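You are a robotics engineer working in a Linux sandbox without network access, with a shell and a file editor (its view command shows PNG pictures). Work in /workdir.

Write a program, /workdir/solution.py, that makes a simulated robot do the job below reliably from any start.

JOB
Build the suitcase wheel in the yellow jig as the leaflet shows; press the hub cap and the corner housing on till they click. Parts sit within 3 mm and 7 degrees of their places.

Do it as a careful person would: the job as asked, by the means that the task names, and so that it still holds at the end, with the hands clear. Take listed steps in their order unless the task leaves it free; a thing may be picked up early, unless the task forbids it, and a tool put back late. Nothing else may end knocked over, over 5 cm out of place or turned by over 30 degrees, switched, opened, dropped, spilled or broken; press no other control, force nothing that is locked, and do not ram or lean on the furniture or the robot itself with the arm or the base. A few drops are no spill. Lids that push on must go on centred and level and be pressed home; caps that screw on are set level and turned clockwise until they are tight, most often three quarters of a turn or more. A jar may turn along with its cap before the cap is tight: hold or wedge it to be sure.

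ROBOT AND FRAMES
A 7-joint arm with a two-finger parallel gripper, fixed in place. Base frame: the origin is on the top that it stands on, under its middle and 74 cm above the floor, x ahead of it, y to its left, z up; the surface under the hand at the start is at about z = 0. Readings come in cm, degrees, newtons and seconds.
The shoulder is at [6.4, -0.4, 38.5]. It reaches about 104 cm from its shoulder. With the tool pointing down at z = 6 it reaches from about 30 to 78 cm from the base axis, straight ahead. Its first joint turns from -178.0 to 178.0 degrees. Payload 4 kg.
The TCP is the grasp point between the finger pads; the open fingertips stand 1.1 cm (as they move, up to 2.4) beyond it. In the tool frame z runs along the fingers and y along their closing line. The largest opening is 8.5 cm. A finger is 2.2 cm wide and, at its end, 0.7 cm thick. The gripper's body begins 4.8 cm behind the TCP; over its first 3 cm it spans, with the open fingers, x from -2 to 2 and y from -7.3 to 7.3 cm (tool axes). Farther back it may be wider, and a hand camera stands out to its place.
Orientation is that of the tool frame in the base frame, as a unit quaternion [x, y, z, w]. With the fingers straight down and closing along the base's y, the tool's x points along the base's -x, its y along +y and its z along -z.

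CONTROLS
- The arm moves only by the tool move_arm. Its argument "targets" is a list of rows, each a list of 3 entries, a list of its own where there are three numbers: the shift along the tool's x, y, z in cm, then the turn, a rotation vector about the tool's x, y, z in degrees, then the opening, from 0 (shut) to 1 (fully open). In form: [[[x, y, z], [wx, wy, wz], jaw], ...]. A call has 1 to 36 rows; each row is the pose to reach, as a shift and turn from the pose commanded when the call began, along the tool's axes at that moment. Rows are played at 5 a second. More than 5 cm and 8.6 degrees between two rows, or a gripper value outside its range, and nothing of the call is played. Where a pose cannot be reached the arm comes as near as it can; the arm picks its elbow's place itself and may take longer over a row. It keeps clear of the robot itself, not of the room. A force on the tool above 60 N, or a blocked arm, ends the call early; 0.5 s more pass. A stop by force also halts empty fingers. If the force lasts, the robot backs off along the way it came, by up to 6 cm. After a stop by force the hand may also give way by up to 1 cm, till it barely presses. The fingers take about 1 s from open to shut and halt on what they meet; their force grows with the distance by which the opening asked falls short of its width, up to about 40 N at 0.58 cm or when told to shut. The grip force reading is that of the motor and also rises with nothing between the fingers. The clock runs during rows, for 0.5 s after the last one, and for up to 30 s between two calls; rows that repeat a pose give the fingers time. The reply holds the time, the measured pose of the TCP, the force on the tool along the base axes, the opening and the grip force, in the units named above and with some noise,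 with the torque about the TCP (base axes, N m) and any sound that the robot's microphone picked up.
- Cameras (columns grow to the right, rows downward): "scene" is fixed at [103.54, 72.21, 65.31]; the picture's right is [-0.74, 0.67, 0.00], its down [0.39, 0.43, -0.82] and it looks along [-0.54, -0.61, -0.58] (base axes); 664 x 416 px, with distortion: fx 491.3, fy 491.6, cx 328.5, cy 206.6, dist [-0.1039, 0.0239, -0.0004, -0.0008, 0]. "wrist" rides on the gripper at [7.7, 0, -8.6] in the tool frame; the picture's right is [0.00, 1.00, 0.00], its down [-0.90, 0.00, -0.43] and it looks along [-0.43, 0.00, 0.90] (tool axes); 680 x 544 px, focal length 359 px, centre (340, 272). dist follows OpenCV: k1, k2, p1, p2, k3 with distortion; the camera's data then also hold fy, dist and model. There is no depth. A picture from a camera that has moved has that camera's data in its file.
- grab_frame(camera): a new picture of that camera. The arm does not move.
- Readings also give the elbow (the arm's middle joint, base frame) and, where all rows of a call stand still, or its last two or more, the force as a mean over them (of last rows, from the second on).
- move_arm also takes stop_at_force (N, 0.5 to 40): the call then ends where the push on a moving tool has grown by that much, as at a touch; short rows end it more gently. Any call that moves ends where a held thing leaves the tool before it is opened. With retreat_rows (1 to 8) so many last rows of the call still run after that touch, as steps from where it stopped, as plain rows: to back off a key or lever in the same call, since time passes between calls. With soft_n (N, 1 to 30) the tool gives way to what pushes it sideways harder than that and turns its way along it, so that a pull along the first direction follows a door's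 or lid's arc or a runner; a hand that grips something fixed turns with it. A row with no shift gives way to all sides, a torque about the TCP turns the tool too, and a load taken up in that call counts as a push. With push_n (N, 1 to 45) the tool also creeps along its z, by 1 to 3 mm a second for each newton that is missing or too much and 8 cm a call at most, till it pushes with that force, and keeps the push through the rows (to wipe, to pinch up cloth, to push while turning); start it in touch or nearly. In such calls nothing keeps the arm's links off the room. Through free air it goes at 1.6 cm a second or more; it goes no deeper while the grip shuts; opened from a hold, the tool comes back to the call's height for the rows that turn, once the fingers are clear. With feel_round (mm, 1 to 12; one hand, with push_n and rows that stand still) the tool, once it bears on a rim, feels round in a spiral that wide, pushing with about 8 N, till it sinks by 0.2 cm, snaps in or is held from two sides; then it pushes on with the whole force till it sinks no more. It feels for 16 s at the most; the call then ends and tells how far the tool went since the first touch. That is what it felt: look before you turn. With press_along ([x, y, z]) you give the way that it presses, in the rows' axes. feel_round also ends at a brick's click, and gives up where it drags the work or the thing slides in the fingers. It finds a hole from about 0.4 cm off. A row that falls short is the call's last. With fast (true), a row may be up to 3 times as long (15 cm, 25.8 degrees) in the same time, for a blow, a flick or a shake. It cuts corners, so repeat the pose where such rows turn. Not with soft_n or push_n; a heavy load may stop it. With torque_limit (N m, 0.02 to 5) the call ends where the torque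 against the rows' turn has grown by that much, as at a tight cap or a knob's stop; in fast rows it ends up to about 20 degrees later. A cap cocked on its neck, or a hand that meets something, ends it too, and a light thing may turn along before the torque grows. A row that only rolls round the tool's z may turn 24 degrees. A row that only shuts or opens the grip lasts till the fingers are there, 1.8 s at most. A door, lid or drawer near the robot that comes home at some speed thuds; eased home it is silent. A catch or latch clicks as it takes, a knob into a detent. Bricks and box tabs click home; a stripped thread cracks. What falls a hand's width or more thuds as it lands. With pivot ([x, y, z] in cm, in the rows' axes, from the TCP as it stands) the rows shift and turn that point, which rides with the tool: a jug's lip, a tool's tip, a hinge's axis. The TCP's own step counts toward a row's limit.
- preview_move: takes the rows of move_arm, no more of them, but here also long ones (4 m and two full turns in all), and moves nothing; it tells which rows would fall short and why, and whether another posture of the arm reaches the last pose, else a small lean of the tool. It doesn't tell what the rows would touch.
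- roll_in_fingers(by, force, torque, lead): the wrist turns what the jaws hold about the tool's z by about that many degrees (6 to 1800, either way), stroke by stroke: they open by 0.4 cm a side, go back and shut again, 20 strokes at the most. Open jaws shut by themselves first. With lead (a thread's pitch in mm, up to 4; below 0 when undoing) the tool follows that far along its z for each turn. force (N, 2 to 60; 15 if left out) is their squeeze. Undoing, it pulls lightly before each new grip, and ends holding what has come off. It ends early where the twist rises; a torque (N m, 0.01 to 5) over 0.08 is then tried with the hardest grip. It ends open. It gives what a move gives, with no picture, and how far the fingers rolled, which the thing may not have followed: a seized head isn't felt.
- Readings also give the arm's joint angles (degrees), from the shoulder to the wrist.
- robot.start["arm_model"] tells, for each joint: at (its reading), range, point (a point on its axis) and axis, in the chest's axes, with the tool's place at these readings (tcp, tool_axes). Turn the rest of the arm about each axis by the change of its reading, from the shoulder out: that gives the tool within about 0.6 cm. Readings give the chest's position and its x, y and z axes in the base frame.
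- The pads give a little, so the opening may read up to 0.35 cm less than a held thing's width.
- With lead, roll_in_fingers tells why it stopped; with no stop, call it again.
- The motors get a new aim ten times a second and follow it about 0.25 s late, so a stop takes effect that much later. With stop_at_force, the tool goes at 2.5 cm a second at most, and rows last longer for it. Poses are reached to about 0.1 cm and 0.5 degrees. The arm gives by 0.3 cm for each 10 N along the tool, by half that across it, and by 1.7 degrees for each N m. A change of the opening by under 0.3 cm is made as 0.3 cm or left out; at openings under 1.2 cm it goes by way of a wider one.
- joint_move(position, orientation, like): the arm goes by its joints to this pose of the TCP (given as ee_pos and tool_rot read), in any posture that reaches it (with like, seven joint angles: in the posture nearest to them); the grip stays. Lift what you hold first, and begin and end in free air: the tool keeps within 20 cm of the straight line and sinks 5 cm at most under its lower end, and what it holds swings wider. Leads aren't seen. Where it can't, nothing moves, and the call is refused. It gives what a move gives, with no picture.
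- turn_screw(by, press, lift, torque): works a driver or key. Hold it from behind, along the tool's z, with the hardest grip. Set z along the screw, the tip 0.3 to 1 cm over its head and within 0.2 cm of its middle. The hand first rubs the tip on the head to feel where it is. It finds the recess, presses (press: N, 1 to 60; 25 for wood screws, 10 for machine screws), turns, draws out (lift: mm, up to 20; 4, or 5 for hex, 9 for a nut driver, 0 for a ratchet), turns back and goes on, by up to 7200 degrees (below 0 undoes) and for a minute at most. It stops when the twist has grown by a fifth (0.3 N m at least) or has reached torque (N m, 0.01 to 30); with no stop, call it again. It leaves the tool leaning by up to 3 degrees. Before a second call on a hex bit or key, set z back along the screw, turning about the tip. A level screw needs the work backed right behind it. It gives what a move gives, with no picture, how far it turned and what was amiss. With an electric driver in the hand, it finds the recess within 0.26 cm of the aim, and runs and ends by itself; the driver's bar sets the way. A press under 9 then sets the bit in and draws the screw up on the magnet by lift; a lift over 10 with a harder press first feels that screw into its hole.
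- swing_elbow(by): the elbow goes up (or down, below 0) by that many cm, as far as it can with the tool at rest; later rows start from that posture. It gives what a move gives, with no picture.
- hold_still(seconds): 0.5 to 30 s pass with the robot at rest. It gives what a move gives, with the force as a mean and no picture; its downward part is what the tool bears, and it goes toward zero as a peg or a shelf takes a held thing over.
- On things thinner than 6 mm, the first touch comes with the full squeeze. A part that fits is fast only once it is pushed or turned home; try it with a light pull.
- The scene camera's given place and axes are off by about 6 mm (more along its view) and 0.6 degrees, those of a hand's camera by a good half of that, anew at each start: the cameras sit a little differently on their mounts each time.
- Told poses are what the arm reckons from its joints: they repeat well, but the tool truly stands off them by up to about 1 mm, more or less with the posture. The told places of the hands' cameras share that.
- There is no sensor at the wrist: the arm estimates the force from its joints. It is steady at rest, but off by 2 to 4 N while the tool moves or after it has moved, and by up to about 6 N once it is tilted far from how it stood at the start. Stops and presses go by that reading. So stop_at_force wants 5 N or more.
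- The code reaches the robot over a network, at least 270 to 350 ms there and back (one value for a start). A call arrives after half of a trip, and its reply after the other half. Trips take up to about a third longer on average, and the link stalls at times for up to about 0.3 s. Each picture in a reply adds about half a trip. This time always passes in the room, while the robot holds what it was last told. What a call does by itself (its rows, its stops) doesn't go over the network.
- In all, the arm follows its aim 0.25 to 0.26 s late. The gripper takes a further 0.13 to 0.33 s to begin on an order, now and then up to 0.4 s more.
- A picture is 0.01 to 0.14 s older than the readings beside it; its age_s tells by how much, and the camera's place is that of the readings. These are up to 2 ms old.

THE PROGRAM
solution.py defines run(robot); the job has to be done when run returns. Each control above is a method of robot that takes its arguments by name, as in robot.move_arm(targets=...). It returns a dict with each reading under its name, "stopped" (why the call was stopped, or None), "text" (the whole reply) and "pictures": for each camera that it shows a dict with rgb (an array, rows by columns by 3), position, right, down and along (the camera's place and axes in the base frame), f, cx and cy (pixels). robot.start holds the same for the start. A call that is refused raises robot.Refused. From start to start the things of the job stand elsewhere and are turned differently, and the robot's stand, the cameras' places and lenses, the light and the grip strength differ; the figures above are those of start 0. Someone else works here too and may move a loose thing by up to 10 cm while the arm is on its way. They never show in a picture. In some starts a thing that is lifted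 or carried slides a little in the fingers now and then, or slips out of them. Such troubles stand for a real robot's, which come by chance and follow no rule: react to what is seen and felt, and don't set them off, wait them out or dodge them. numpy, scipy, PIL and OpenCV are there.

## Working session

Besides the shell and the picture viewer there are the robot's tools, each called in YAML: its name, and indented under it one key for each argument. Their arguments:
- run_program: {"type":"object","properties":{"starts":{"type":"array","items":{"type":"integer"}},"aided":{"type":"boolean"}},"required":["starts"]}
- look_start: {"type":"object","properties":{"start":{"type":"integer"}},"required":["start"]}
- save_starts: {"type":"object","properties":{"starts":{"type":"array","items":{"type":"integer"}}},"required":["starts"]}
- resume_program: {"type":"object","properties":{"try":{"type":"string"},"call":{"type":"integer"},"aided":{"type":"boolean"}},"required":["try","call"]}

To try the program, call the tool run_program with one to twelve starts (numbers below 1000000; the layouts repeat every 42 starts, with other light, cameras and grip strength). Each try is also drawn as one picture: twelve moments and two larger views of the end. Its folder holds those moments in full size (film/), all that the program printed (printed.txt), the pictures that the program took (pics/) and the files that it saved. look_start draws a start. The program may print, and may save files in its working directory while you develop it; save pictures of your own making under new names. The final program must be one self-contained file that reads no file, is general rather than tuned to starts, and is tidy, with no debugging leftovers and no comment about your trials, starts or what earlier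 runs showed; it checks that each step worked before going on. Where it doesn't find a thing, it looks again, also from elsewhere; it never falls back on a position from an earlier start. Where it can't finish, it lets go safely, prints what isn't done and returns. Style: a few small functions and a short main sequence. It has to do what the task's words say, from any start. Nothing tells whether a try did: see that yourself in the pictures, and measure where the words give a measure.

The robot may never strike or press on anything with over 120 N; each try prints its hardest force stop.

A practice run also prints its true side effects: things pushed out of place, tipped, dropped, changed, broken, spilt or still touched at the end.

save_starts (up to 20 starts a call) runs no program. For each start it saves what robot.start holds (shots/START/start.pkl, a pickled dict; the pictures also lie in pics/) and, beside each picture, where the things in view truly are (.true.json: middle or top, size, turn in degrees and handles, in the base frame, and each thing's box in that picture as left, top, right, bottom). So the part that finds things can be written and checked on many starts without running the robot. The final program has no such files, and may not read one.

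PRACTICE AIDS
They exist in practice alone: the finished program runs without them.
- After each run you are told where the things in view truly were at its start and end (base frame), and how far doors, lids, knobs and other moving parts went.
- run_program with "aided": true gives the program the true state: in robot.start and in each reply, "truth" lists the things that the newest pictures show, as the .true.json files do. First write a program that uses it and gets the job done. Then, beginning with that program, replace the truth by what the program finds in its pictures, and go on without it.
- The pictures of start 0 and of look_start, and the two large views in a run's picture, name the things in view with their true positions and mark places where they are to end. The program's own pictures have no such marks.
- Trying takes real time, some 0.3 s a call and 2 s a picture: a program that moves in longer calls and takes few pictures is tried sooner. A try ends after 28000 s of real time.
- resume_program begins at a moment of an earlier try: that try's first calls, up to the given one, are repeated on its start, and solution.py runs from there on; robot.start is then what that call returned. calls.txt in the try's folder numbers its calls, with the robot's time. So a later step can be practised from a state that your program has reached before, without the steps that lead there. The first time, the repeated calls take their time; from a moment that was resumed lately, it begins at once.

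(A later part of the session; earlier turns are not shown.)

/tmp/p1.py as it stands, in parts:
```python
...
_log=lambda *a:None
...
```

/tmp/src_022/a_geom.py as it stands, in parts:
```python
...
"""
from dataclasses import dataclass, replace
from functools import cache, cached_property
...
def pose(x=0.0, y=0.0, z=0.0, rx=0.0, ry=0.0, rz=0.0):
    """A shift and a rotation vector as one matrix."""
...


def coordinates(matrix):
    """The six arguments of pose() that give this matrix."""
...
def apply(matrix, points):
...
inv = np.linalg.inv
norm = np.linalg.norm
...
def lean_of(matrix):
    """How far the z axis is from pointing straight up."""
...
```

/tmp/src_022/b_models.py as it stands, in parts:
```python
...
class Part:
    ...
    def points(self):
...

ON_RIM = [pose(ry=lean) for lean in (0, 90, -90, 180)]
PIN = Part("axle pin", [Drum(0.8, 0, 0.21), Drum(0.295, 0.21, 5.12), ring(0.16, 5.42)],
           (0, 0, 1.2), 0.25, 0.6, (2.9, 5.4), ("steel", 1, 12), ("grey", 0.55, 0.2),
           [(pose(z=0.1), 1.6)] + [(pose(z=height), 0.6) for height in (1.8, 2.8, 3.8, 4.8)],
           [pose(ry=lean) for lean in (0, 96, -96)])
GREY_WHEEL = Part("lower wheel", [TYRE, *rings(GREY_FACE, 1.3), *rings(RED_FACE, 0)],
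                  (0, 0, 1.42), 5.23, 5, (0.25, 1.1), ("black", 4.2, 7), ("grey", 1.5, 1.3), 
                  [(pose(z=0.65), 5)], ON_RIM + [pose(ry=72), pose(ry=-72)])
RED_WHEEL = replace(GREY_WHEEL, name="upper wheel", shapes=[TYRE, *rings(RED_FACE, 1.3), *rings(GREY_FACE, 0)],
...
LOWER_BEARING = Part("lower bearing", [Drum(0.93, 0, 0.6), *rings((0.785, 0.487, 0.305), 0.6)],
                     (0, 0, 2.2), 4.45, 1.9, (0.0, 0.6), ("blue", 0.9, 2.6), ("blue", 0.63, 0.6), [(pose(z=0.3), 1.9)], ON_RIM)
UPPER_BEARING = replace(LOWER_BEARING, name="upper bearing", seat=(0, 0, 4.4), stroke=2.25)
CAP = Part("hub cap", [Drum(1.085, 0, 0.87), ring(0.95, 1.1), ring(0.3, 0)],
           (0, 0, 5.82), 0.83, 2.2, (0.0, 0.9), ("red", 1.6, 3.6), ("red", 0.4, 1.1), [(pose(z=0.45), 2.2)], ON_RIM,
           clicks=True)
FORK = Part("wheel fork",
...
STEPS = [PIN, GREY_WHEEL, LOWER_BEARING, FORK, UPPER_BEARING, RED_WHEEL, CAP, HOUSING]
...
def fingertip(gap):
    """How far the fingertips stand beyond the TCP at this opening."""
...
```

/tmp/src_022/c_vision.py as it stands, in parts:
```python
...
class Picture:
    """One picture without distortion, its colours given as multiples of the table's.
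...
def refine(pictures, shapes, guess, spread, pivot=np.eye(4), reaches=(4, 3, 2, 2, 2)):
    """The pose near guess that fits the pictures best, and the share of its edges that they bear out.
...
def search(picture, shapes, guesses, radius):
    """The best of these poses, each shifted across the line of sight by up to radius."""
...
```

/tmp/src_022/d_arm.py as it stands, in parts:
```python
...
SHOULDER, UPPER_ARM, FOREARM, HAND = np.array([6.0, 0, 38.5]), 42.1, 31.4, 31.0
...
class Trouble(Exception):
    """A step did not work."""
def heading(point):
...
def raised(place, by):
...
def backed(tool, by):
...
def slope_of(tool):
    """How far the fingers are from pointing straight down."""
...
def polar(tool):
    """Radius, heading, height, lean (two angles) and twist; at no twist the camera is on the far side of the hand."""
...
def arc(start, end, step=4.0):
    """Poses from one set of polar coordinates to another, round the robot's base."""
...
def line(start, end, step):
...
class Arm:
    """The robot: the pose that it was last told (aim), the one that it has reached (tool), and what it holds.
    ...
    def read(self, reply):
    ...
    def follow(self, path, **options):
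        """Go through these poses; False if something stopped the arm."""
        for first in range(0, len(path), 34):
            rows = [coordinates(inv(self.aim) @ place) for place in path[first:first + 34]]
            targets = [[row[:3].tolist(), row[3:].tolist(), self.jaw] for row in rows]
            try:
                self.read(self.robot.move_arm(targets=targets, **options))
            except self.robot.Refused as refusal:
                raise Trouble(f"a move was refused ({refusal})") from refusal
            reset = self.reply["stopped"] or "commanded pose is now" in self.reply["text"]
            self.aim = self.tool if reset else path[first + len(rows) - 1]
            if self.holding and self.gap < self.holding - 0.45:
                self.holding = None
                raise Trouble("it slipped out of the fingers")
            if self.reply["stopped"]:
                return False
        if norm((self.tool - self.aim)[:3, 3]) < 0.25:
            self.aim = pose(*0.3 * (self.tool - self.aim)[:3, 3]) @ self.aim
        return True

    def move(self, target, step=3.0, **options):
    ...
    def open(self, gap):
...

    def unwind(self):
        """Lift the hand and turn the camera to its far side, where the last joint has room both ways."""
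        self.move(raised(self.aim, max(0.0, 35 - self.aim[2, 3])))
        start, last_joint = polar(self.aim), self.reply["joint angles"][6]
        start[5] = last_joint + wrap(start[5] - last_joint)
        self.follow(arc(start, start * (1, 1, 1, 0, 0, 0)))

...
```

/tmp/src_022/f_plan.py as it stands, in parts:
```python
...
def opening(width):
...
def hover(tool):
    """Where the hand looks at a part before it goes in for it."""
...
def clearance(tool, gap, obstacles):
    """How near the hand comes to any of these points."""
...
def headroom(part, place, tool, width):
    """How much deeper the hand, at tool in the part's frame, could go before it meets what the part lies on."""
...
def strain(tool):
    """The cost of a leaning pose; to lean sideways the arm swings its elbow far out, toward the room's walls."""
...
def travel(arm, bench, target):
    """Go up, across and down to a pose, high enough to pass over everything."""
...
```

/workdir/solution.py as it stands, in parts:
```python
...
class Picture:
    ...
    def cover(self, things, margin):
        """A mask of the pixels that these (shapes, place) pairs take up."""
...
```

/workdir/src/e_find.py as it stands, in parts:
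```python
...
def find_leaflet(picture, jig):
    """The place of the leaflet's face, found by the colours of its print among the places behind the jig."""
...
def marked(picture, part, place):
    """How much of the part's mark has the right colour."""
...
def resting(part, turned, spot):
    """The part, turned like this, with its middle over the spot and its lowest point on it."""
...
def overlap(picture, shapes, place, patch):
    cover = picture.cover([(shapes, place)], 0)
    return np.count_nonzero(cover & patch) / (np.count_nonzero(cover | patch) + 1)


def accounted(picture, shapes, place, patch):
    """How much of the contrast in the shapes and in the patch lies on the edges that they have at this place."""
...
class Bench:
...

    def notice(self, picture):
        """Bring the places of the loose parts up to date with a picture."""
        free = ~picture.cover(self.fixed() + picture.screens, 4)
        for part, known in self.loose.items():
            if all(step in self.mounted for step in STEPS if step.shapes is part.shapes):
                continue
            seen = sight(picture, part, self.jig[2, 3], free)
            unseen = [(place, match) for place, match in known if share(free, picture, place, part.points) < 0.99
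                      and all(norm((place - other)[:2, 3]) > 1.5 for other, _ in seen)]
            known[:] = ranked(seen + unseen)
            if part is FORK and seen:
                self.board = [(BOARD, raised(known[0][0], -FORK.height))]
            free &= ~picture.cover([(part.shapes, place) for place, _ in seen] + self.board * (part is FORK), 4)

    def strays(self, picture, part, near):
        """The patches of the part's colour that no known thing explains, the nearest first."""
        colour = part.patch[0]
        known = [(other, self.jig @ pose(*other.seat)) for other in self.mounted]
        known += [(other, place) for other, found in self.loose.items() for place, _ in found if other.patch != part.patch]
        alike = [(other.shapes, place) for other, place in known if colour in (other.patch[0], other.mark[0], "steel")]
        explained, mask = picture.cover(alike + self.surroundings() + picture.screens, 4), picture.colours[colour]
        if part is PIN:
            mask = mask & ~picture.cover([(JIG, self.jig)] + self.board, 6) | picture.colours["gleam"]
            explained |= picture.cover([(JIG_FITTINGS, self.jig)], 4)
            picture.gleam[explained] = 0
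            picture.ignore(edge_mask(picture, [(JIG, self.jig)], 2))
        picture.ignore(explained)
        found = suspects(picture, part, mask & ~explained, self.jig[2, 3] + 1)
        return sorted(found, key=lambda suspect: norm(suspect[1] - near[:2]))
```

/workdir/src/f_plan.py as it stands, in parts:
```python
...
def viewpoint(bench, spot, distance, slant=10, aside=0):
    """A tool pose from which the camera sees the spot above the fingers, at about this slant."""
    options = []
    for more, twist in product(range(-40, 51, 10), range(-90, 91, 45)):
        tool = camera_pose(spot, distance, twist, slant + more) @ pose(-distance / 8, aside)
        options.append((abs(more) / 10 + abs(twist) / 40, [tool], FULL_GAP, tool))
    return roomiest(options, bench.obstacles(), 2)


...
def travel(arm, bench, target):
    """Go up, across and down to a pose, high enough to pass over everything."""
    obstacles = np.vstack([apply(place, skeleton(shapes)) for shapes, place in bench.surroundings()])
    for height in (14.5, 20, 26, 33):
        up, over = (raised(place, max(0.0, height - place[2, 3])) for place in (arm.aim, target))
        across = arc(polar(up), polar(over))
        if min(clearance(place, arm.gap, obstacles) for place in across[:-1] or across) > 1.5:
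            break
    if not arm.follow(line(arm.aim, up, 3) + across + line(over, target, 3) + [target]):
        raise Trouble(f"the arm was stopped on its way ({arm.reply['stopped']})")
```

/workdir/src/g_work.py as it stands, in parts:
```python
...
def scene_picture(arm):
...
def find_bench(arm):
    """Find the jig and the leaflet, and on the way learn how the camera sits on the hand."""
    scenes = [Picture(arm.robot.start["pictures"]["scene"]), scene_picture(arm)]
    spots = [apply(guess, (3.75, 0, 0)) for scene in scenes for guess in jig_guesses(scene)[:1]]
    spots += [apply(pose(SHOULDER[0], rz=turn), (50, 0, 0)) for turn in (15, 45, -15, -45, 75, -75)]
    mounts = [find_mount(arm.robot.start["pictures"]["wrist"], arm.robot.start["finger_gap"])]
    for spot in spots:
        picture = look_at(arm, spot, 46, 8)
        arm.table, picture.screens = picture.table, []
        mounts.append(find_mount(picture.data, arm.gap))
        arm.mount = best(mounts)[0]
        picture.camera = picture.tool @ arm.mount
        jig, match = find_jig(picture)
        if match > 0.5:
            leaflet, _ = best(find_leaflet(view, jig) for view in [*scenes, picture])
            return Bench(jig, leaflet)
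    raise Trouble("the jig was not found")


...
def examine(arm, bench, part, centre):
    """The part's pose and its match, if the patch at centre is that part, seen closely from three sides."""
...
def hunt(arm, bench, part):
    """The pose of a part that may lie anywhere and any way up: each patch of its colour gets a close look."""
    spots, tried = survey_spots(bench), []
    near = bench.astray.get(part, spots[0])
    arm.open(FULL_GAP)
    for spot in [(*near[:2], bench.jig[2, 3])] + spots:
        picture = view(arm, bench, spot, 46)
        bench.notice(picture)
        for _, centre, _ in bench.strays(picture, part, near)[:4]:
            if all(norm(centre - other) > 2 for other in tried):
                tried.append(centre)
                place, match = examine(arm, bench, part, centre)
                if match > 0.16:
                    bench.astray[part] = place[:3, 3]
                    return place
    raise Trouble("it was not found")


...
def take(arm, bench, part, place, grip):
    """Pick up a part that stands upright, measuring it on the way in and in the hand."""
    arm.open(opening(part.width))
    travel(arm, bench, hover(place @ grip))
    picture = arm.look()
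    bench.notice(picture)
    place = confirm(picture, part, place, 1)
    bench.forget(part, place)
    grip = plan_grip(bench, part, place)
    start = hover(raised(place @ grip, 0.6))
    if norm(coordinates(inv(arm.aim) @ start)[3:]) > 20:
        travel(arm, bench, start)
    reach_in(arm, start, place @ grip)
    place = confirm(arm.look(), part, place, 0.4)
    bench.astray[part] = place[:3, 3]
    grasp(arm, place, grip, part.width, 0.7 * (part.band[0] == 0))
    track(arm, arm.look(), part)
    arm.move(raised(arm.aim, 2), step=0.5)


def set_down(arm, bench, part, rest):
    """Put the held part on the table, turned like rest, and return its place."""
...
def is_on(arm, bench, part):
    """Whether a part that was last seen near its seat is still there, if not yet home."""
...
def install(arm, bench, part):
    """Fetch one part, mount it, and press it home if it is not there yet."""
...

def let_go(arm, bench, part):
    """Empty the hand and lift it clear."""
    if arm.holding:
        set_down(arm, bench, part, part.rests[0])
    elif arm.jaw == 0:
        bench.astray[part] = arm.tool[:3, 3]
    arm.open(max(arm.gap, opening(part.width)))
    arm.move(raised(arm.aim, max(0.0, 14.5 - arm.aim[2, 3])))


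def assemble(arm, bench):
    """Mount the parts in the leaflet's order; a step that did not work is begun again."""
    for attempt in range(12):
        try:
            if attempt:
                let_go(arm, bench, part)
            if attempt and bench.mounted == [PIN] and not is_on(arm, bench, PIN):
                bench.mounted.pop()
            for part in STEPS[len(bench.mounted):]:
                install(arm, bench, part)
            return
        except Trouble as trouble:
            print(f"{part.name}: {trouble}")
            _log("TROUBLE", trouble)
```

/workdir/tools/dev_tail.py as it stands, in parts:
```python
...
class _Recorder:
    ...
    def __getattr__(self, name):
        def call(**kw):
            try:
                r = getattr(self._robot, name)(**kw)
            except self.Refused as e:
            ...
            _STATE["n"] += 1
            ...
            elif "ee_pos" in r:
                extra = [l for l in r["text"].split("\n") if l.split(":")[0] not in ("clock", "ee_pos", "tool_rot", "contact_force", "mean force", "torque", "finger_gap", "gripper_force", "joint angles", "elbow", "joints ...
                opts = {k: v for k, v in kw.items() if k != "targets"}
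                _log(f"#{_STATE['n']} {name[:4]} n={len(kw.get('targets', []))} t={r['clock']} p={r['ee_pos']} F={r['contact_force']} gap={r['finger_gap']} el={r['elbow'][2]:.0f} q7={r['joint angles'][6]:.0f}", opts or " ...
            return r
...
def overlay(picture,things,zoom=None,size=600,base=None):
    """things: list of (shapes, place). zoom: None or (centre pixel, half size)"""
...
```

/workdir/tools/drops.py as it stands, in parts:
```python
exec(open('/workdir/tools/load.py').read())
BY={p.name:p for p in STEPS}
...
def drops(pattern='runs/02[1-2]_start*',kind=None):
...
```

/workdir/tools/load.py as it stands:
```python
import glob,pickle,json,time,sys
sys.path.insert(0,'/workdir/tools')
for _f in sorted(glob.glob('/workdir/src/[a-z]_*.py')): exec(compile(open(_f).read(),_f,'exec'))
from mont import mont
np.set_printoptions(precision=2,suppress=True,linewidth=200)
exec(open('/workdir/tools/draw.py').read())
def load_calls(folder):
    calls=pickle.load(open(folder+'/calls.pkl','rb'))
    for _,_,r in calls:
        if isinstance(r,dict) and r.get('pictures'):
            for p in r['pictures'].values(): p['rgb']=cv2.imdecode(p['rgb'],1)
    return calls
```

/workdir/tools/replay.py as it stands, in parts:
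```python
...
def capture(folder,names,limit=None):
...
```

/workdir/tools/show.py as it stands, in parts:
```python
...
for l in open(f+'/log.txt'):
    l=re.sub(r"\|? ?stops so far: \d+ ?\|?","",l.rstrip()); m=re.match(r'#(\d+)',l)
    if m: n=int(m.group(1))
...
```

```bash
cd /workdir && cat > tools/joints.py <<'E'
exec(open('/workdir/tools/load.py').read())
C=pickle.load(open(sys.argv[1]+'/calls.pkl','rb')); a,b=map(int,sys.argv[2:4])
for i,(n,kw,r) in enumerate(C):
    if isinstance(r,dict) and 'ee_pos' in r and a<=i<=b:
        ex=[l for l in r["text"].split("\n") if l.split(":")[0] not in ("clock", "ee_pos", "tool_rot", "contact_force", "mean force", "torque", "finger_gap", "gripper_force", "joint angles", "elbow", "joints allow a turn about the tool's z of", "chest position", "chest axes","hardest press of base, trunk or arm so far","stops so far")]
        T=pose(*r['ee_pos'],*Rotation.from_quat(r['tool_rot']).as_rotvec(degrees=True))
        print(i,len(kw.get('targets',[])),polar(T).round(1).tolist(),np.round(r['joint angles']).astype(int).tolist(),'el',round(r['elbow'][2]),'F',r['contact_force'],r['finger_gap'],' | '.join(ex).replace('the force on the tool changed by as much as was asked; the commanded pose now lies on the row\'s line, as far along as the tool got','touch')[:120])
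E
python tools/joints.py runs/023_start19 96 131; grep TOUCH runs/023_start19/log.txt
```

```text
97 26 [42.5, 19.0, 33.5, -0.1, -15.7, -0.0] [62, 13, 53, 113, -18, 44, 18] el 79 F [0.0, -1.8, -1.6] 8.53 
99 2 [42.5, 19.0, 33.5, -0.1, -15.7, -0.0] [62, 13, 53, 113, -18, 44, 18] el 79 F [0.0, -1.9, -1.5] 6.63 
100 14 [27.2, 14.2, 9.4, 5.8, 31.4, -14.8] [36, 57, 40, 110, -36, 63, 26] el 61 F [-1.5, -3.1, -1.3] 6.63 
101 14 [27.3, 14.2, 3.0, 5.8, 31.4, -14.8] [34, 65, 35, 108, -41, 57, 28] el 56 F [-0.1, -0.9, -0.9] 6.63 
102 11 [27.2, 14.4, 2.2, 6.4, 31.3, -14.9] [33, 66, 34, 108, -42, 56, 29] el 55 F [-1.0, -0.6, 3.9] 6.68 
103 2 [27.5, 15.1, 2.4, 7.3, 30.6, -15.2] [33, 65, 34, 108, -42, 56, 30] el 56 F [0.8, 5.0, 11.7] 4.84 
104 5 [27.3, 14.4, 3.9, 5.8, 31.1, -14.8] [34, 64, 35, 109, -40, 57, 28] el 57 F [-0.8, -2.7, -1.5] 4.84 
105 26 [60.1, -6.1, 10.0, -0.4, -60.0, 0.1] [27, 76, 43, 125, -173, 71, 133] el 49 F [-1.9, -1.5, -0.7] 4.84 
106 26 [60.2, -6.0, 4.6, -0.6, -59.3, -0.4] [51, 126, 85, 121, -176, 74, 62] el 13 F [-0.3, -1.4, -1.9] 4.84 out of reach, approached as far as the arm can: row 12 (row 12: joint 2, 5 at its end (1 is at the shoulder); short by 0
107 2 [60.3, -6.0, 7.4, -0.5, -59.3, -0.3] [48, 119, 84, 123, -172, 77, 68] el 18 F [-0.7, 0.0, -2.4] 4.84 
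108 2 [60.2, -6.0, 7.4, -0.6, -59.3, -0.3] [48, 119, 84, 123, -172, 77, 68] el 18 F [-0.6, 0.0, -2.1] 6.68 
109 8 [60.4, -5.9, 13.4, -0.6, -59.3, -0.4] [45, 106, 86, 127, -163, 80, 77] el 26 F [-0.1, -1.6, -1.8] 6.68 
110 2 [60.4, -5.9, 13.4, -0.6, -59.3, -0.4] [45, 106, 86, 127, -163, 80, 77] el 26 F [-0.2, -1.5, -1.8] 8.53 
111 11 [59.1, -5.8, 36.2, -0.5, -14.9, -0.8] [32, 65, 107, 78, -78, 100, 45] el 56 F [-3.0, -1.2, -2.7] 8.53 
113 9 [67.2, -1.8, 18.3, -0.9, -7.7, -4.8] [26, 81, 96, 62, -88, 92, 30] el 45 F [0.0, -2.5, -3.4] 8.53 
115 6 [67.1, -10.3, 18.4, 0.1, -7.8, 3.6] [17, 80, 95, 62, -88, 92, 39] el 45 F [-2.5, -0.5, -2.0] 8.53 
117 8 [61.6, -5.9, 16.6, -0.4, -29.6, -0.6] [37, 83, 94, 105, -108, 78, 64] el 43 F [-1.2, -2.9, -1.4] 8.53 
119 13 [43.2, 19.1, 36.3, 0.0, -14.8, -1.2] [72, 59, 118, 108, -65, 97, 64] el 60 F [-0.5, -1.9, -3.4] 8.53 
121 2 [43.2, 19.1, 36.3, 0.1, -14.8, -0.6] [72, 59, 118, 108, -65, 97, 64] el 60 F [-1.5, -1.6, -2.8] 6.63 
122 15 [67.7, -6.0, 11.6, -5.0, -57.9, -4.0] [43, 102, 84, 112, -158, 63, 74] el 29 F [-0.5, -2.1, -1.6] 6.63 
123 14 [67.6, -6.0, 5.2, -4.9, -57.9, -3.9] [44, 109, 79, 108, -166, 59, 75] el 24 F [-0.8, -0.1, -1.3] 6.63 
124 11 [67.7, -6.0, 4.0, -4.9, -57.9, -3.9] [44, 110, 78, 107, -168, 58, 75] el 23 F [-0.6, -1.4, -1.7] 6.63 
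125 2 [67.6, -6.0, 4.0, -4.9, -57.9, -3.9] [44, 110, 78, 107, -168, 58, 75] el 23 F [-0.8, -1.4, -1.7] 0.0 
126 2 [67.6, -6.0, 4.0, -4.9, -58.4, -4.0] [44, 110, 78, 107, -169, 58, 75] el 23 F [0.4, -2.1, 0.0] 6.55 
127 6 [67.7, -6.0, 17.2, -4.9, -58.4, -4.0] [43, 96, 88, 114, -151, 65, 74] el 34 F [1.4, -1.3, -1.7] 6.55 
128 2 [67.7, -6.0, 17.2, -5.0, -57.9, -4.0] [43, 95, 88, 114, -150, 65, 74] el 34 F [1.2, -1.8, -3.2] 8.53 
129 10 [65.4, -5.9, 36.1, -0.8, -14.9, -0.9] [25, 65, 100, 62, -80, 98, 34] el 56 F [-2.0, -0.1, -1.7] 8.53 
131 8 [67.2, -1.8, 18.3, -1.1, -7.9, -5.0] [26, 80, 93, 62, -86, 90, 29] el 46 F [-1.1, -1.5, -1.6] 8.53 
TOUCH tilt 1 [ 0.07 -0.01 -0.15] [-0.7 -1.8 -0.8]
TOUCH tilt 57 [-0.    0.01 -0.14] [-2.2 -2.1  0.9]
```

```bash
cd /workdir && cat tools/replay.py; cat tools/draw.py; ls runs/023_start10 runs/023_start10/pics | head -30; grep -n "picture\|EXAM\|recogn" runs/023_start10/log.txt | head -24
```

```text
# replay a recorded run through a given solution file and capture the arguments of chosen functions
import pickle,cv2,numpy as np,copy
class Fake:
    class Refused(Exception): pass
    class End(BaseException): pass
    def __init__(s,calls): s.calls=calls; s.start=calls[0][2]; s.i=0
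    def __getattr__(s,name):
        def call(**kw):
            s.i+=1
            if s.i>=len(s.calls) or s.calls[s.i][0]!=name: raise Fake.End()
            return s.calls[s.i][2]
        return call
def capture(folder,names,limit=None):
    calls=load_calls(folder)
    ns={'__name__':'x'}; exec(compile(open(folder+'/solution.py').read(),'sol','exec'),ns)
    ns['_STATE']['live']=False; ns['_tile']=lambda *a,**k:None; ns['print']=lambda *a,**k:None
    got=[]
    for n in names:
        def mk(n,inner):
            def f(*a,**k):
                before=[copy.copy(x) if type(x).__name__ in('Arm','Picture','Bench','ndarray') else x for x in a]
                r=inner(*a,**k); got.append((n,before,r,fake.i))
                if limit and len(got)>=limit: raise Fake.End()
                return r
            return f
        ns[n]=mk(n,ns[n])
    fake=Fake(calls)
    try: ns['run'](fake)
    except Fake.End: pass
    return got,ns
def overlay(picture,things,zoom=None,size=600,base=None):
    """things: list of (shapes, place). zoom: None or (centre pixel, half size)"""
    img=np.clip(picture.tones*np.array([190,185,170]),0,255).astype(np.uint8)[...,::-1].copy()
    pts=[]
    for shapes,place in things:
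        _,px,_=visible_edges(picture,shapes,inv(picture.camera)@place,spacing=3)
        pts.append(px)
    if zoom is None: c=np.array([340,272]); h=340; 
    elif zoom=='auto':
        a=pts[0] if len(pts[0]) else np.array([[340.,272]])
        c=(a.min(0)+a.max(0))/2; h=max(25,(a.max(0)-a.min(0)).max()*0.75)
    else: c,h=np.array(zoom[0]),zoom[1]
    k=size/(2*h)
    M=np.array([[k,0,size/2-k*c[0]],[0,k,size/2-k*c[1]]])
    out=cv2.warpAffine(img,M,(size,size),flags=cv2.INTER_CUBIC)
    cols=[(0,255,0),(255,0,255),(255,255,0),(0,128,255)]
    for i,px in enumerate(pts):
        for p in px@M[:,:2].T+M[:,2]:
            cv2.circle(out,(int(p[0]*16),int(p[1]*16)),12,cols[i%4],-1,cv2.LINE_AA,4)
    return out
runs/023_start10:
calls.pkl
calls.txt
film
film.png
log.txt
ov0.jpg
ov1.jpg
pics
printed.txt
solution.py

runs/023_start10/pics:
000_scene.json
000_scene.png
000_wrist.json
000_wrist.png
004_scene.json
004_scene.png
006_wrist.json
006_wrist.png
009_wrist.json
009_wrist.png
013_wrist.json
013_wrist.png
016_wrist.json
016_wrist.png
019_wrist.json
019_wrist.png
026_wrist.json
3:#3 picture 1 scene
5:#5 picture 2 wrist
7:#7 picture 3 wrist
12:#10 picture 4 wrist
17:#12 picture 5 wrist
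21:#15 picture 6 wrist
29:#20 picture 7 wrist
32:#22 picture 8 wrist
34:#24 picture 9 wrist
36:#26 picture 10 wrist
37:   recognised axle pin [66.34  6.89  0.79] up [0. 0. 1.] low 0.71 m 0.10
38:   recognised axle pin [66.34  6.89  0.78] up [0. 0. 1.] low 0.70 m 0.01
39:EXAMINED axle pin [66.4  6.4] m 0.10 [66.34  6.89  3.5 ] lean 0 pin [66.1, 6.9, 3.5] t0
41:#28 picture 11 wrist
43:#30 picture 12 wrist
45:#32 picture 13 wrist
46:   recognised axle pin [34.38 21.12 -0.82] up [-0.99  0.12  0.04] low -1.70 m 0.01
47:EXAMINED axle pin [33.2  21.66] m -0.04 [32.21 22.89  0.85] lean 94 wheel [32.8, 23.4, 0.7] t180
49:#34 picture 14 wrist
51:#36 picture 15 wrist
53:#38 picture 16 wrist
54:EXAMINED axle pin [17.78 10.34] m 0.00  
56:#40 picture 17 wrist
58:#42 picture 18 wrist
```

```bash
cd /workdir && cat > /tmp/r1.py <<'E'
exec(open('tools/load.py').read()); exec(open('tools/replay.py').read())
got,ns=capture('runs/023_start10',['recognise'],2)
tiles=[]
for n,(P,part,outline,level),(place,m),i in got[:2]:
    first=P[0]
    patch = cv2.fillPoly(np.zeros(first.tones.shape[:2], np.uint8), [outline], 1)
    patch = cv2.morphologyEx(patch, cv2.MORPH_OPEN, np.ones((5, 5), np.uint8)) > 0
    print(m,'match',refine(P,part.shapes,place,[1e-3]*6,reaches=(2,))[1],[refine([p],part.shapes,place,[1e-3]*6,reaches=(2,))[1] for p in P],'acc',accounted(first,part.shapes,place,patch),'ov',overlap(first,part.shapes,place,patch),'marked',[marked(p,part,place) for p in P])
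    tiles+=[overlay(p,[(part.shapes,place)],'auto',300) for p in P]
    q=copy.copy(first); q.tones=first.tones*(1-.5*patch[...,None]*np.array([0,1,1]))
    tiles.append(overlay(q,[(part.shapes,place)],'auto',300))
cv2.imwrite('view/a.jpg',np.vstack([np.hstack(tiles[:4]),np.hstack(tiles[4:8])]))
E
OMP_NUM_THREADS=1 python /tmp/r1.py
```

```text
0.09546854345599716 match 0.34725852331239854 [np.float64(0.2874946675772008), np.float64(0.31571686549907413), np.float64(0.40684947911340247)] acc 0.8960112 ov 0.3073770491803279 marked [np.float64(0.9375), np.float64(1.0), np.float64(1.0)]
0.00833419172658937 match 0.33912795801096646 [np.float64(0.28254739419561165), np.float64(0.31567483967963156), np.float64(0.3884887946312395)] acc 0.9159208 ov 0.026905829596412557 marked [np.float64(0.9375), np.float64(1.0), np.float64(1.0)]
```

View /workdir/view/a.jpg

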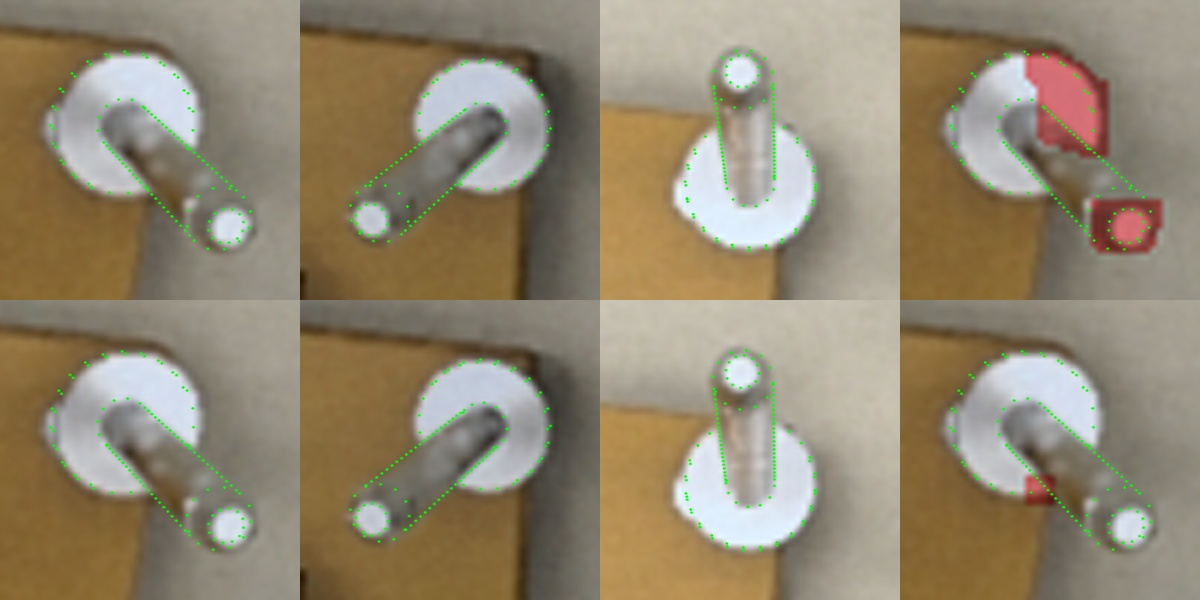

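```bash
cd /workdir && for r in runs/01[6-9]_start* runs/02[0-3]_start*; do [ -f $r/log.txt ] && awk -v r=$r '/track/{p=$2" "$3} /held thing left/{print r, p, $0}' $r/log.txt | sed -E 's/F=.*gap=/gap=/; s/\| *the commanded.*//' | cut -c1-150; done
cat > /tmp/p2.py <<'E'
exec(open('tools/drops.py').read())
import types,collections
n,part,b,P,d=next(drops(kind='cap'))
def why(part,place,target_lean):
    C=collections.Counter(); points=apply(place,part.points); bestd=-9
    for (handle, width), turn, swing in product(part.handles, range(0, 360, 180 if part.grip else 10), range(0, 360, 5)):
        middle = handle @ pose(rz=turn) @ backed(pose(ry=swing), fingertip(width))
        tool, height = place @ middle, (place @ handle)[2, 3] - points[:, 2].min()
        bite = height - (width + 1.5) * abs(tool[2, 1])
        if bite < min(0.4, 0.8 * height) or slope_of(tool) > 62 or strain(tool) > 40: C['pick']+=1; continue
        for rest, aside in product(part.rests, (-0.6, 0, 0.6)):
            if lean_of(rest)>target_lean: continue
            rest, grip = rest if part.grip else rest @ pose(rz=-turn), middle @ pose(aside)
            if slope_of(rest@grip)>=62: C['slope']+=1; continue
            h=headroom(part, place, grip, width), headroom(part, rest, grip, width)
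            depth = min(1.1, *h) - 0.1
            grip = backed(grip, -depth)
            print(round(slope_of(tool)),round(slope_of(rest@grip)),polar(tool)[3:].round(),aside,np.round(h,2),round(clearance(grip, width + 0.4, part.points),2)) if depth>-.1 else 0
    print(C)
arm=types.SimpleNamespace(held=inv(pose(ry=90)@pose(0,0,0)),holding=2.2)
place=resting(CAP,pose(rz=10)@pose(ry=-90),apply(pose(6,rz=10),(62,0,0)))
why(CAP,place,20)
E
python /tmp/p2.py
```

```text
runs/017_start11 lower bearing #105 move n=4 t=175.8 p=[33.76, 23.02, 5.26] gap=0.96 el=67 q7=-6  stopped in row 4: the held thing left the tool; the 
runs/017_start2 upper wheel #155 move n=14 t=271.0 p=[59.16, -11.91, 14.59] gap=1.36 el=65 q7=-11  heard: thud | stopped in row 7: the held thing left
runs/018_start13 lower bearing #102 move n=5 t=164.3 p=[60.88, 21.82, 5.25] gap=0.87 el=57 q7=-2  stopped in row 4: the held thing left the tool; the 
runs/018_start15 upper wheel #172 move n=5 t=296.5 p=[35.67, 24.83, 4.37] gap=3.88 el=66 q7=-17  stopped in row 5: the held thing left the tool; the c
runs/018_start20 lower wheel #34 move n=12 t=67.2 p=[54.37, 12.64, 14.53] gap=2.2 el=69 q7=-10  stopped in row 6: the held thing left the tool; the co
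runs/018_start8 upper wheel #188 move n=14 t=318.4 p=[40.49, 20.66, 14.5] gap=1.32 el=72 q7=-22  heard: thud | stopped in row 6: the held thing left t
runs/020_start1 axle pin #17 move n=10 t=37.3 p=[55.73, 21.93, 12.88] gap=0.0 el=66 q7=-29  stopped in row 10: the held thing left the tool; the comma
runs/020_start10 axle pin #17 move n=11 t=35.7 p=[65.91, 7.24, 14.54] gap=0.0 el=63 q7=-11  heard: thud | stopped in row 8: the held thing left the to
runs/020_start25 axle pin #17 move n=10 t=34.4 p=[41.3, 27.79, 14.51] gap=0.0 el=71 q7=21  stopped in row 5: the held thing left the tool; the command
runs/021_start8 axle pin #17 move n=11 t=35.8 p=[60.6, 6.76, 14.55] gap=0.0 el=65 q7=-16  stopped in row 4: the held thing left the tool; the commande
runs/022_start10 axle pin #58 move n=24 t=150.8 p=[42.52, 27.78, 14.29] gap=0.0 el=53 q7=-8  stopped in row 5: the held thing left the tool; the comma
runs/022_start2 axle pin #48 move n=28 t=136.8 p=[55.06, 0.02, 14.5] gap=0.0 el=68 q7=-97  heard: thud | stopped in row 8: the held thing left the too
runs/023_start1 upper wheel #151 move n=13 t=389.5 p=[33.08, 42.1, 14.38] gap=1.65 el=68 q7=-3  heard: thud | stopped in row 8: the held thing left th
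runs/023_start2 axle pin #59 move n=23 t=156.2 p=[35.72, -29.56, 14.51] gap=0.0 el=56 q7=15  stopped in row 5: the held thing left the tool; the comma
35 55 [   0.  -35. -180.] 0.6 [0.13 0.07] 0.17
30 60 [   0.  -30. -180.] 0.6 [0.27 0.03] 0.17
Counter({'pick': 2442, 'slope': 324})
```

```bash
cd /workdir && sed -n 100,108p runs/023_start19/calls.txt | cut -c1-100; cat src/a_geom.py src/b_models.py src/c_vision.py src/d_arm.py > solution.py; cat >> solution.py <<'E'

def run(robot):
    def show(t, r): print(t, r["clock"], np.round(r["joint angles"]).tolist(), r["elbow"], r["ee_pos"], r["text"][-150:].replace("\n", " | ") if r["stopped"] else "")
    arm = Arm.__new__(Arm)
    arm.robot, arm.jaw, arm.holding, arm.clicked, arm.bias = robot, 0.0, None, False, np.zeros(3)
    arm.read(robot.start); arm.aim = arm.tool
    show("start", robot.start)
    arm.move(raised(arm.aim, 10)); show("up", arm.reply)
    r = robot.swing_elbow(by=40); show("swung", r); print(r["text"][-400:])
    arm.read(r)
    path = arc(polar(arm.aim), np.array([60, -6, 14.5, 0, -60, 0]))
    for k in range(0, len(path), 4):
        arm.follow(path[k:k + 4]); show("arc", arm.reply)
    arm.move(raised(arm.aim, -9)); show("down", arm.reply)
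E
```

```text
100 263.7 s move_arm
101 267.4 s move_arm
102 270.4 s move_arm
103 272.8 s move_arm
104 274.6 s move_arm
105 281.7 s move_arm
106 285.3 s move_arm
107 286.6 s move_arm
108 288.3 s move_arm
```

resume_program:
  try: "023_start19"
  call: 104
  aided: true

```text
start 19: the program ran to its end; ended at 289 s after 8 calls; force stops 0; side effects: sp wheel0 is still touched; picture: runs/024_start19/film.png
truly, at the start (base frame, cm): axle pin middle [36.2, 21.5, 2.7], turned 71.0 degrees; spinner wheel middle [25.8, 1.5, 0.7], turned -45.0 degrees; ball bearing middle [52.5, 27.9, 0.3], turned -65.0 degrees; wheel fork middle [24.6, 20.2, 2.5], turned -169.0 degrees; ball bearing middle [80.8, 24.5, 0.3], turned -113.0 degrees; spinner wheel middle [72.4, 18.7, 0.7], turned -32.0 degrees; hub cap middle [63.9, 5.1, 0.6], turned 20.0 degrees; corner housing middle [63.8, 27.9, 2.8], turned 55.0 degrees; wheel leaflet middle [55.5, 44.5, 13.3], turned -2.0 degrees; fork board middle [21.3, 19.8, 1.3], turned -6.0 degrees
truly, at the end (base frame, cm): axle pin middle [55.4, -9.5, 2.7], turned 30.0 degrees; spinner wheel middle [67.4, -6.5, 4.9], turned -97.0 degrees; ball bearing middle [52.5, 27.9, 0.3], turned -65.0 degrees; wheel fork middle [24.6, 20.2, 2.5], turned -169.0 degrees; ball bearing middle [80.8, 24.5, 0.3], turned -113.0 degrees; spinner wheel middle [72.4, 18.7, 0.7], turned -32.0 degrees; hub cap middle [63.9, 5.1, 0.6], turned 20.0 degrees; corner housing middle [63.8, 27.9, 2.8], turned 55.0 degrees
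start 274.6 [34.0, 64.0, 35.0, 109.0, -40.0, 57.0, 28.0] [37.8, 20.7, 56.79] [32.4, 6.76, 3.86] 
up 276.5 [38.0, 52.0, 43.0, 110.0, -32.0, 67.0, 24.0] [32.49, 20.1, 64.18] [32.4, 6.74, 13.88] 
swung 278.5 [22.0, 45.0, 18.0, 110.0, -16.0, 60.0, 6.0] [34.1, 10.79, 67.91] [32.41, 6.73, 13.85] 
32.41, 6.73, 13.85]
tool_rot: [0.962, -0.004, -0.272, 0.019]
contact_force: [-0.1, -2.5, -1.9]
torque: [0.35, -0.02, -0.15]
finger_gap: 4.84
gripper_force: 35.3
joint angles: [22.1, 45.4, 17.5, 109.9, -15.8, 59.6, 5.6]
elbow: [34.1, 10.79, 67.91]
out of reach, approached as far as the arm can: row 1
chest position: [-0.01, 0.0, 38.49]
chest axes: [[1.0, 0.0, 0.0], [0.0, 1.0, 0.0], [0.0, 0.0, 1.0]]
arc 280.2 [18.0, 38.0, 16.0, 114.0, -20.0, 43.0, 11.0] [31.09, 7.5, 71.42] [39.63, 5.91, 13.95] 
arc 281.8 [9.0, 34.0, 9.0, 121.0, -27.0, 20.0, 20.0] [29.71, 3.41, 73.09] [46.81, 4.12, 14.09] 
arc 283.4 [-11.0, 38.0, -14.0, 126.0, -29.0, -12.0, 27.0] [31.3, -5.5, 71.69] [53.9, 1.17, 14.28] 
arc 285.2 [-22.0, 50.0, -24.0, 129.0, -14.0, -44.0, 23.0] [35.7, -12.4, 65.61] [60.72, -2.75, 14.35] 
arc 286.6 [-23.0, 60.0, -22.0, 126.0, -5.0, -64.0, 21.0] [39.39, -14.49, 59.58] [65.62, -6.32, 14.49] 
down 288.5 [-21.0, 75.0, -19.0, 120.0, -1.0, -72.0, 21.0] [43.61, -15.2, 49.81] [65.61, -6.28, 5.42]
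```

```bash
cd /workdir && grep -h "commanded pose" runs/0*/log.txt | grep -v "stopped in" | sed -E 's/.*q7=-?[0-9]+ *//' | cut -c1-260 | sed -E 's/[0-9.]+/N/g' | sort | uniq -c | sort -rn | head -5; python - <<'E'
exec(open('tools/load.py').read())
import re
C=pickle.load(open('runs/023_start10/calls.pkl','rb'))
prev=None
for i,(n,kw,r) in enumerate(C):
    if isinstance(r,dict) and 'ee_pos' in r:
        T=pose(*r['ee_pos'],*Rotation.from_quat(r['tool_rot']).as_rotvec(degrees=True))
        if 'out of reach' in r['text'] and i in (122,133,151,216):
            k=int(re.search(r'can: row (\d+)',r['text']).group(1)); d=[norm((prev@pose(*t[0],*t[1])-T)[:3,3]) for t in kw['targets']]
            print(i,r['stopped'],k,len(d),'nearest row',np.argmin(d)+1,min(d),'last',d[-1]); print([l for l in r['text'].split('\n') if 'reach' in l])
        prev=T
E
```

```text
122 None 15 28 nearest row 14 0.15709492862546148 last 5.9241031416553716
['out of reach, approached as far as the arm can: row 15 (row 15: joint 1 at its end (1 is at the shoulder); short by 0.4 cm and 3.0 degrees)']
133 None 16 18 nearest row 15 1.8150216414941769 last 2.127225390252876
['out of reach, approached as far as the arm can: row 16 (row 16: joint 1 at its end (1 is at the shoulder); short by 2.2 cm and 2.0 degrees)']
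151 None 25 29 nearest row 24 0.17660249815976672 last 10.568328331550726
['out of reach, approached as far as the arm can: row 25 (row 25: joint 1, 4 at its end (1 is at the shoulder); short by 3.5 cm and 5.0 degrees)']
216 None 17 30 nearest row 16 0.5508596928212441 last 21.177485886445197
['out of reach, approached as far as the arm can: row 17 (row 17: joint 1 at its end (1 is at the shoulder); short by 1.4 cm and 3.0 degrees)']
```

```bash
cd /workdir && python - <<'E'
exec(open('tools/load.py').read())
for f in sorted(glob.glob('runs/019_start*')+glob.glob('runs/02[1-3]_start*')):
    C=pickle.load(open(f+'/calls.pkl','rb')); last={}
    for i,(n,kw,r) in enumerate(C):
        if isinstance(r,dict) and r.get('truth'):
            for t in r['truth']:
                if 'centre' in t and ('leaflet' in t['name'] or 'board' in t['name']):
                    c=np.array(t['centre'])
                    if t['name'] in last and norm(c-last[t['name']])>1: print(f,i,t['name'],last[t['name']],c,t.get('turn'))
                    last[t['name']]=c
E
python -c "
from PIL import Image; import glob
print([ (f,Image.open(f).size) for f in sorted(glob.glob('/workdir/runs/018_start8/film/*'))[:3]])"
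```

```text
runs/021_start8 23 wheel leaflet [ 52.4 -12.2  13.3] [ 51.8 -18.7  13.3] None
[('/workdir/runs/018_start8/film/00_0s.png', (640, 400)), ('/workdir/runs/018_start8/film/01_23s.png', (640, 400)), ('/workdir/runs/018_start8/film/02_46s.png', (640, 400))]
```

```bash
cd /workdir && cat > /tmp/lf.py <<'E'
exec(open('tools/load.py').read())
for f in sorted(glob.glob('runs/01[78]_start*'))[::2]:
    C=pickle.load(open(f+'/calls.pkl','rb'))
    d=dict(C[0][2]['pictures']['scene']); d['rgb']=cv2.imdecode(d['rgb'],1)
    L=[l for l in open(f+'/log.txt') if l.startswith('   jig')][0]
    v=[float(x) for x in L[L.index('[')+1:L.index(']')].split()]; jig=pose(*v,rz=float(L.split('yaw')[1].split()[0]))
    t0=time.time(); ref,m0=find_leaflet(Picture(d),jig); dt=time.time()-t0
    out=[]
    for g in sorted(glob.glob(f+'/film/*s.png'))[:12]:
        rgb=cv2.resize(cv2.imread(g)[...,::-1],(664,416))
        p,m=find_leaflet(Picture(dict(d,rgb=rgb)),jig)
        out.append("%.0f/%.0f"%(m*100,norm((p-ref)[:3,3])))
    print(f[5:],"%.2f %.1fs"%(m0,dt),' '.join(out))
E
OMP_NUM_THREADS=1 python /tmp/lf.py
```

```text
017_start0 0.77 0.2s 78/0 79/0 68/1 62/1 59/1 50/0 53/1 59/0 50/0 57/1 49/0 64/0
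017_start12 0.70 0.2s 72/0 41/5 46/0 38/16 74/0 40/1 37/0 39/0 39/0 37/1 74/0 52/0
017_start2 0.79 0.2s 80/0 67/1 58/1 79/0 63/0 58/0 59/0 70/0 65/0 80/0 74/0 74/0
017_start25 0.72 0.2s 72/0 43/14 61/0 66/0 56/0 38/0 54/1 55/0 72/0 53/1 53/0 48/0
017_start5 0.73 0.2s 70/0 40/19 48/0 40/19 65/0 51/0 51/0 56/1 45/17 43/5 57/0 44/1
017_start7 0.69 0.2s 70/0 71/0 71/0 64/0 63/0 60/0 60/0 43/0 42/15 41/14 46/0 45/0
018_start10 0.63 0.2s 64/1 62/1 66/1 40/16 55/1 45/0 44/0 41/0 41/19 46/1 41/1 44/1
018_start15 0.77 0.2s 74/0 72/0 62/0 62/0 75/0 61/0 65/0 66/0 62/0 72/0 73/0 59/0
018_start17 0.74 0.2s 74/0 72/0 69/0 67/0 68/0 67/0 68/0 69/0 68/0 71/0 68/0 68/0
018_start19 0.73 0.2s 75/1 69/0 68/0 66/0 54/0 69/0 69/0 80/0 63/0 82/0 69/0 54/1
018_start22 0.72 0.2s 72/0 76/1 76/0 70/0 75/0 75/0 76/0 79/1 75/0 76/0 70/1 75/0
018_start24 0.74 0.2s 75/0 36/15 73/0 75/0 35/15 69/0 75/0 72/0 71/0 76/0 69/0 38/1
```

```bash
cd /workdir && python - <<'E'
def sub(p,*pairs):
    s=open(p).read()
    for a,b in pairs:
        assert s.count(a)==1,(p,a,s.count(a))
        s=s.replace(a,b)
    open(p,'w').write(s)
sub('src/a_geom.py',("from dataclasses import","from contextlib import suppress\nfrom dataclasses import"))
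sub('src/b_models.py',
('''ON_RIM = [pose(ry=lean) for lean in (0, 90, -90, 180)]
''','''def leaning(*leans):
    return [pose(ry=lean) for lean in leans]


'''),
("           [pose(ry=lean) for lean in (0, 96, -96)])","           leaning(0, 96, -96))"),
('''("grey", 1.5, 1.3), 
                  [(pose(z=0.65), 5)], ON_RIM + [pose(ry=72), pose(ry=-72)])''','''("grey", 1.5, 1.3),
                  [(pose(z=0.65), 5)], leaning(0, 72, -72, 90, -90, 180))'''),
('''("blue", 0.63, 0.6), [(pose(z=0.3), 1.9)], ON_RIM)''','''("blue", 0.63, 0.6),
                     [(pose(z=0.3), 1.9)], leaning(0, 45, -45, 90, -90, 180))'''),
('''("red", 0.4, 1.1), [(pose(z=0.45), 2.2)], ON_RIM,
           clicks=True)''','''("red", 0.4, 1.1),
           [(pose(z=0.45), 2.2)], leaning(0, 45, -45, 90, -90, 180), clicks=True)'''))
sub('src/d_arm.py',
('''            reset = self.reply["stopped"] or "commanded pose is now" in self.reply["text"]
            self.aim = self.tool if reset else path[first + len(rows) - 1]
''','''            stopped = self.reply["stopped"] or "out of reach" in self.reply["text"]
            self.aim = self.tool if stopped else path[first + len(rows) - 1]
'''),
('''            if self.reply["stopped"]:
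                return False''','''            if stopped:
                return False'''),
('''    def unwind(self):''','''    def raise_elbow(self):
        """Swing the elbow back up if it has sunk to one side, where it may meet the wall."""
        wrist = backed(self.tool, HAND)[:3, 3]
        if abs(apply(pose(rz=-heading(wrist)), self.reply["elbow"] - SHOULDER)[1]) > 8:
            with suppress(self.robot.Refused):
                self.read(self.robot.swing_elbow(by=40))

    def unwind(self):'''))
sub('src/e_find.py',
('''    cover = picture.cover([(shapes, place)], 0)
''','''    cover = picture.cover([(shapes, place)], 0) & (picture.heeded > 0)
'''),
('''    def notice(self, picture):''','''    def is_open(self, spot):
        """Whether a spot lies on the table before the leaflet, and ahead of the robot."""
        depth = apply(inv(self.jig), (*spot[:2], 0))[1]
        return -33 < depth < 24 and abs(heading(spot) - heading(self.jig[:3, 3])) < 65

    def notice_leaflet(self, picture):
        leaflet, match = find_leaflet(picture, self.jig)
        if match > 0.55:
            self.leaflet = leaflet

    def notice(self, picture):'''),
('''        return sorted(found, key=lambda suspect: norm(suspect[1] - near[:2]))''',
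'''        return sorted((each for each in found if self.is_open(each[1])), key=lambda each: norm(each[1] - near[:2]))'''))
sub('src/f_plan.py',
("abs(more) / 10 + abs(twist) / 40, [tool]","abs(more) / 10 + abs(twist) / 40 + (polar(tool)[3] / 8) ** 2, [tool]"),
('''    if not arm.follow(line(arm.aim, up, 3) + across + line(over, target, 3) + [target]):
        raise Trouble(f"the arm was stopped on its way ({arm.reply['stopped']})")''',
'''    arm.raise_elbow()
    if not arm.follow(line(arm.aim, up, 3) + across + line(over, target, 3) + [target]):
        raise Trouble("the arm was stopped on its way")'''))
sub('src/g_work.py',
('''            if all(norm(centre - other) > 2 for other in tried):
                tried.append(centre)
                place, match = examine(arm, bench, part, centre)
''','''            if any(norm(centre - other) < 2 for other in tried):
                continue
            tried.append(centre)
            with suppress(Trouble):
                place, match = examine(arm, bench, part, centre)
'''),
('''    travel(arm, bench, hover(place @ grip))
''','''    travel(arm, bench, hover(place @ grip))
    bench.notice_leaflet(scene_picture(arm))
'''))
s=open('src/g_work.py').read()
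s=s[:s.index('def let_go')]+'''def let_go(arm, bench, part):
    """Empty the hand, on a clear spot if it gets there, and lift it."""
    with suppress(Trouble):
        if arm.holding:
            set_down(arm, bench, part, pose(0, 0, 0, *coordinates(arm.tool @ arm.held)[3:]))
    with suppress(Trouble):
        if arm.holding:
            arm.move(raised(arm.aim, -arm.aim[2, 3]), step=0.4, stop_at_force=6)
    if arm.jaw == 0:
        bench.astray[part] = arm.tool[:3, 3]
    arm.open(max(arm.gap, opening(part.width)))
    arm.move(raised(arm.aim, max(0.0, 14.5 - arm.aim[2, 3])))


def assemble(arm, bench):
    """Mount the parts in the leaflet's order; a step that did not work is begun again, up to five times."""
    setbacks = []
    while len(bench.mounted) < len(STEPS):
        part = STEPS[len(bench.mounted)]
        try:
            install(arm, bench, part)
        except Trouble as trouble:
            print(f"{part.name}: {trouble}")
            _log("TROUBLE", part.name, trouble)
            setbacks.append(part)
            let_go(arm, bench, part)
            if setbacks.count(part) > 5:
                raise
            if bench.mounted == [PIN] and not is_on(arm, bench, PIN):
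                bench.mounted.pop()
'''
open('src/g_work.py','w').write(s)
open('src/z_main.py','w').write('''

def run(robot):
    arm, bench = Arm(robot), None
    try:
        arm.unwind()
        bench = find_bench(arm)
        assemble(arm, bench)
        arm.move(raised(arm.aim, 10))
        print("The wheel is built.")
    except Trouble as trouble:
        left = STEPS[len(bench.mounted):] if bench else STEPS
        print(f"Giving up: {trouble}. Not mounted: {', '.join(part.name for part in left)}.")
''')
E
./build.sh dev; python -c "import ast;ast.parse(open('solution.py').read())"; OMP_NUM_THREADS=1 timeout 300 python /tmp/p1.py cap | cut -c1-200
```

```text
021.11 hub cap  lean 178 r 45 z 1.2: (-1 1 -30)>(-0 0 0)r62 L180 | (0 -60 0)>(-0 30 0)r52 L90 | (0 -20 0)>(-0 25 0)r51 L45 | (-0 -20 -0)>(0 25 -0)r51 L45 | (-0 -20 -0)>(0 25 -0)r51 L45 | 5s
021.13 hub cap  lean 178 r 46 z 2.0: (2 1 55)>(-0 0 0)r62 L180 | (0 -60 0)>(-0 30 0)r52 L90 | (0 -20 0)>(-0 25 0)r57 L45 | (-0 -20 -0)>(0 25 -0)r57 L45 | (-0 -20 -0)>(0 25 -0)r57 L45 | 5s
021.9  hub cap  lean  85 r 47 z 2.1: FAIL the hand has no room to get there 2s
```

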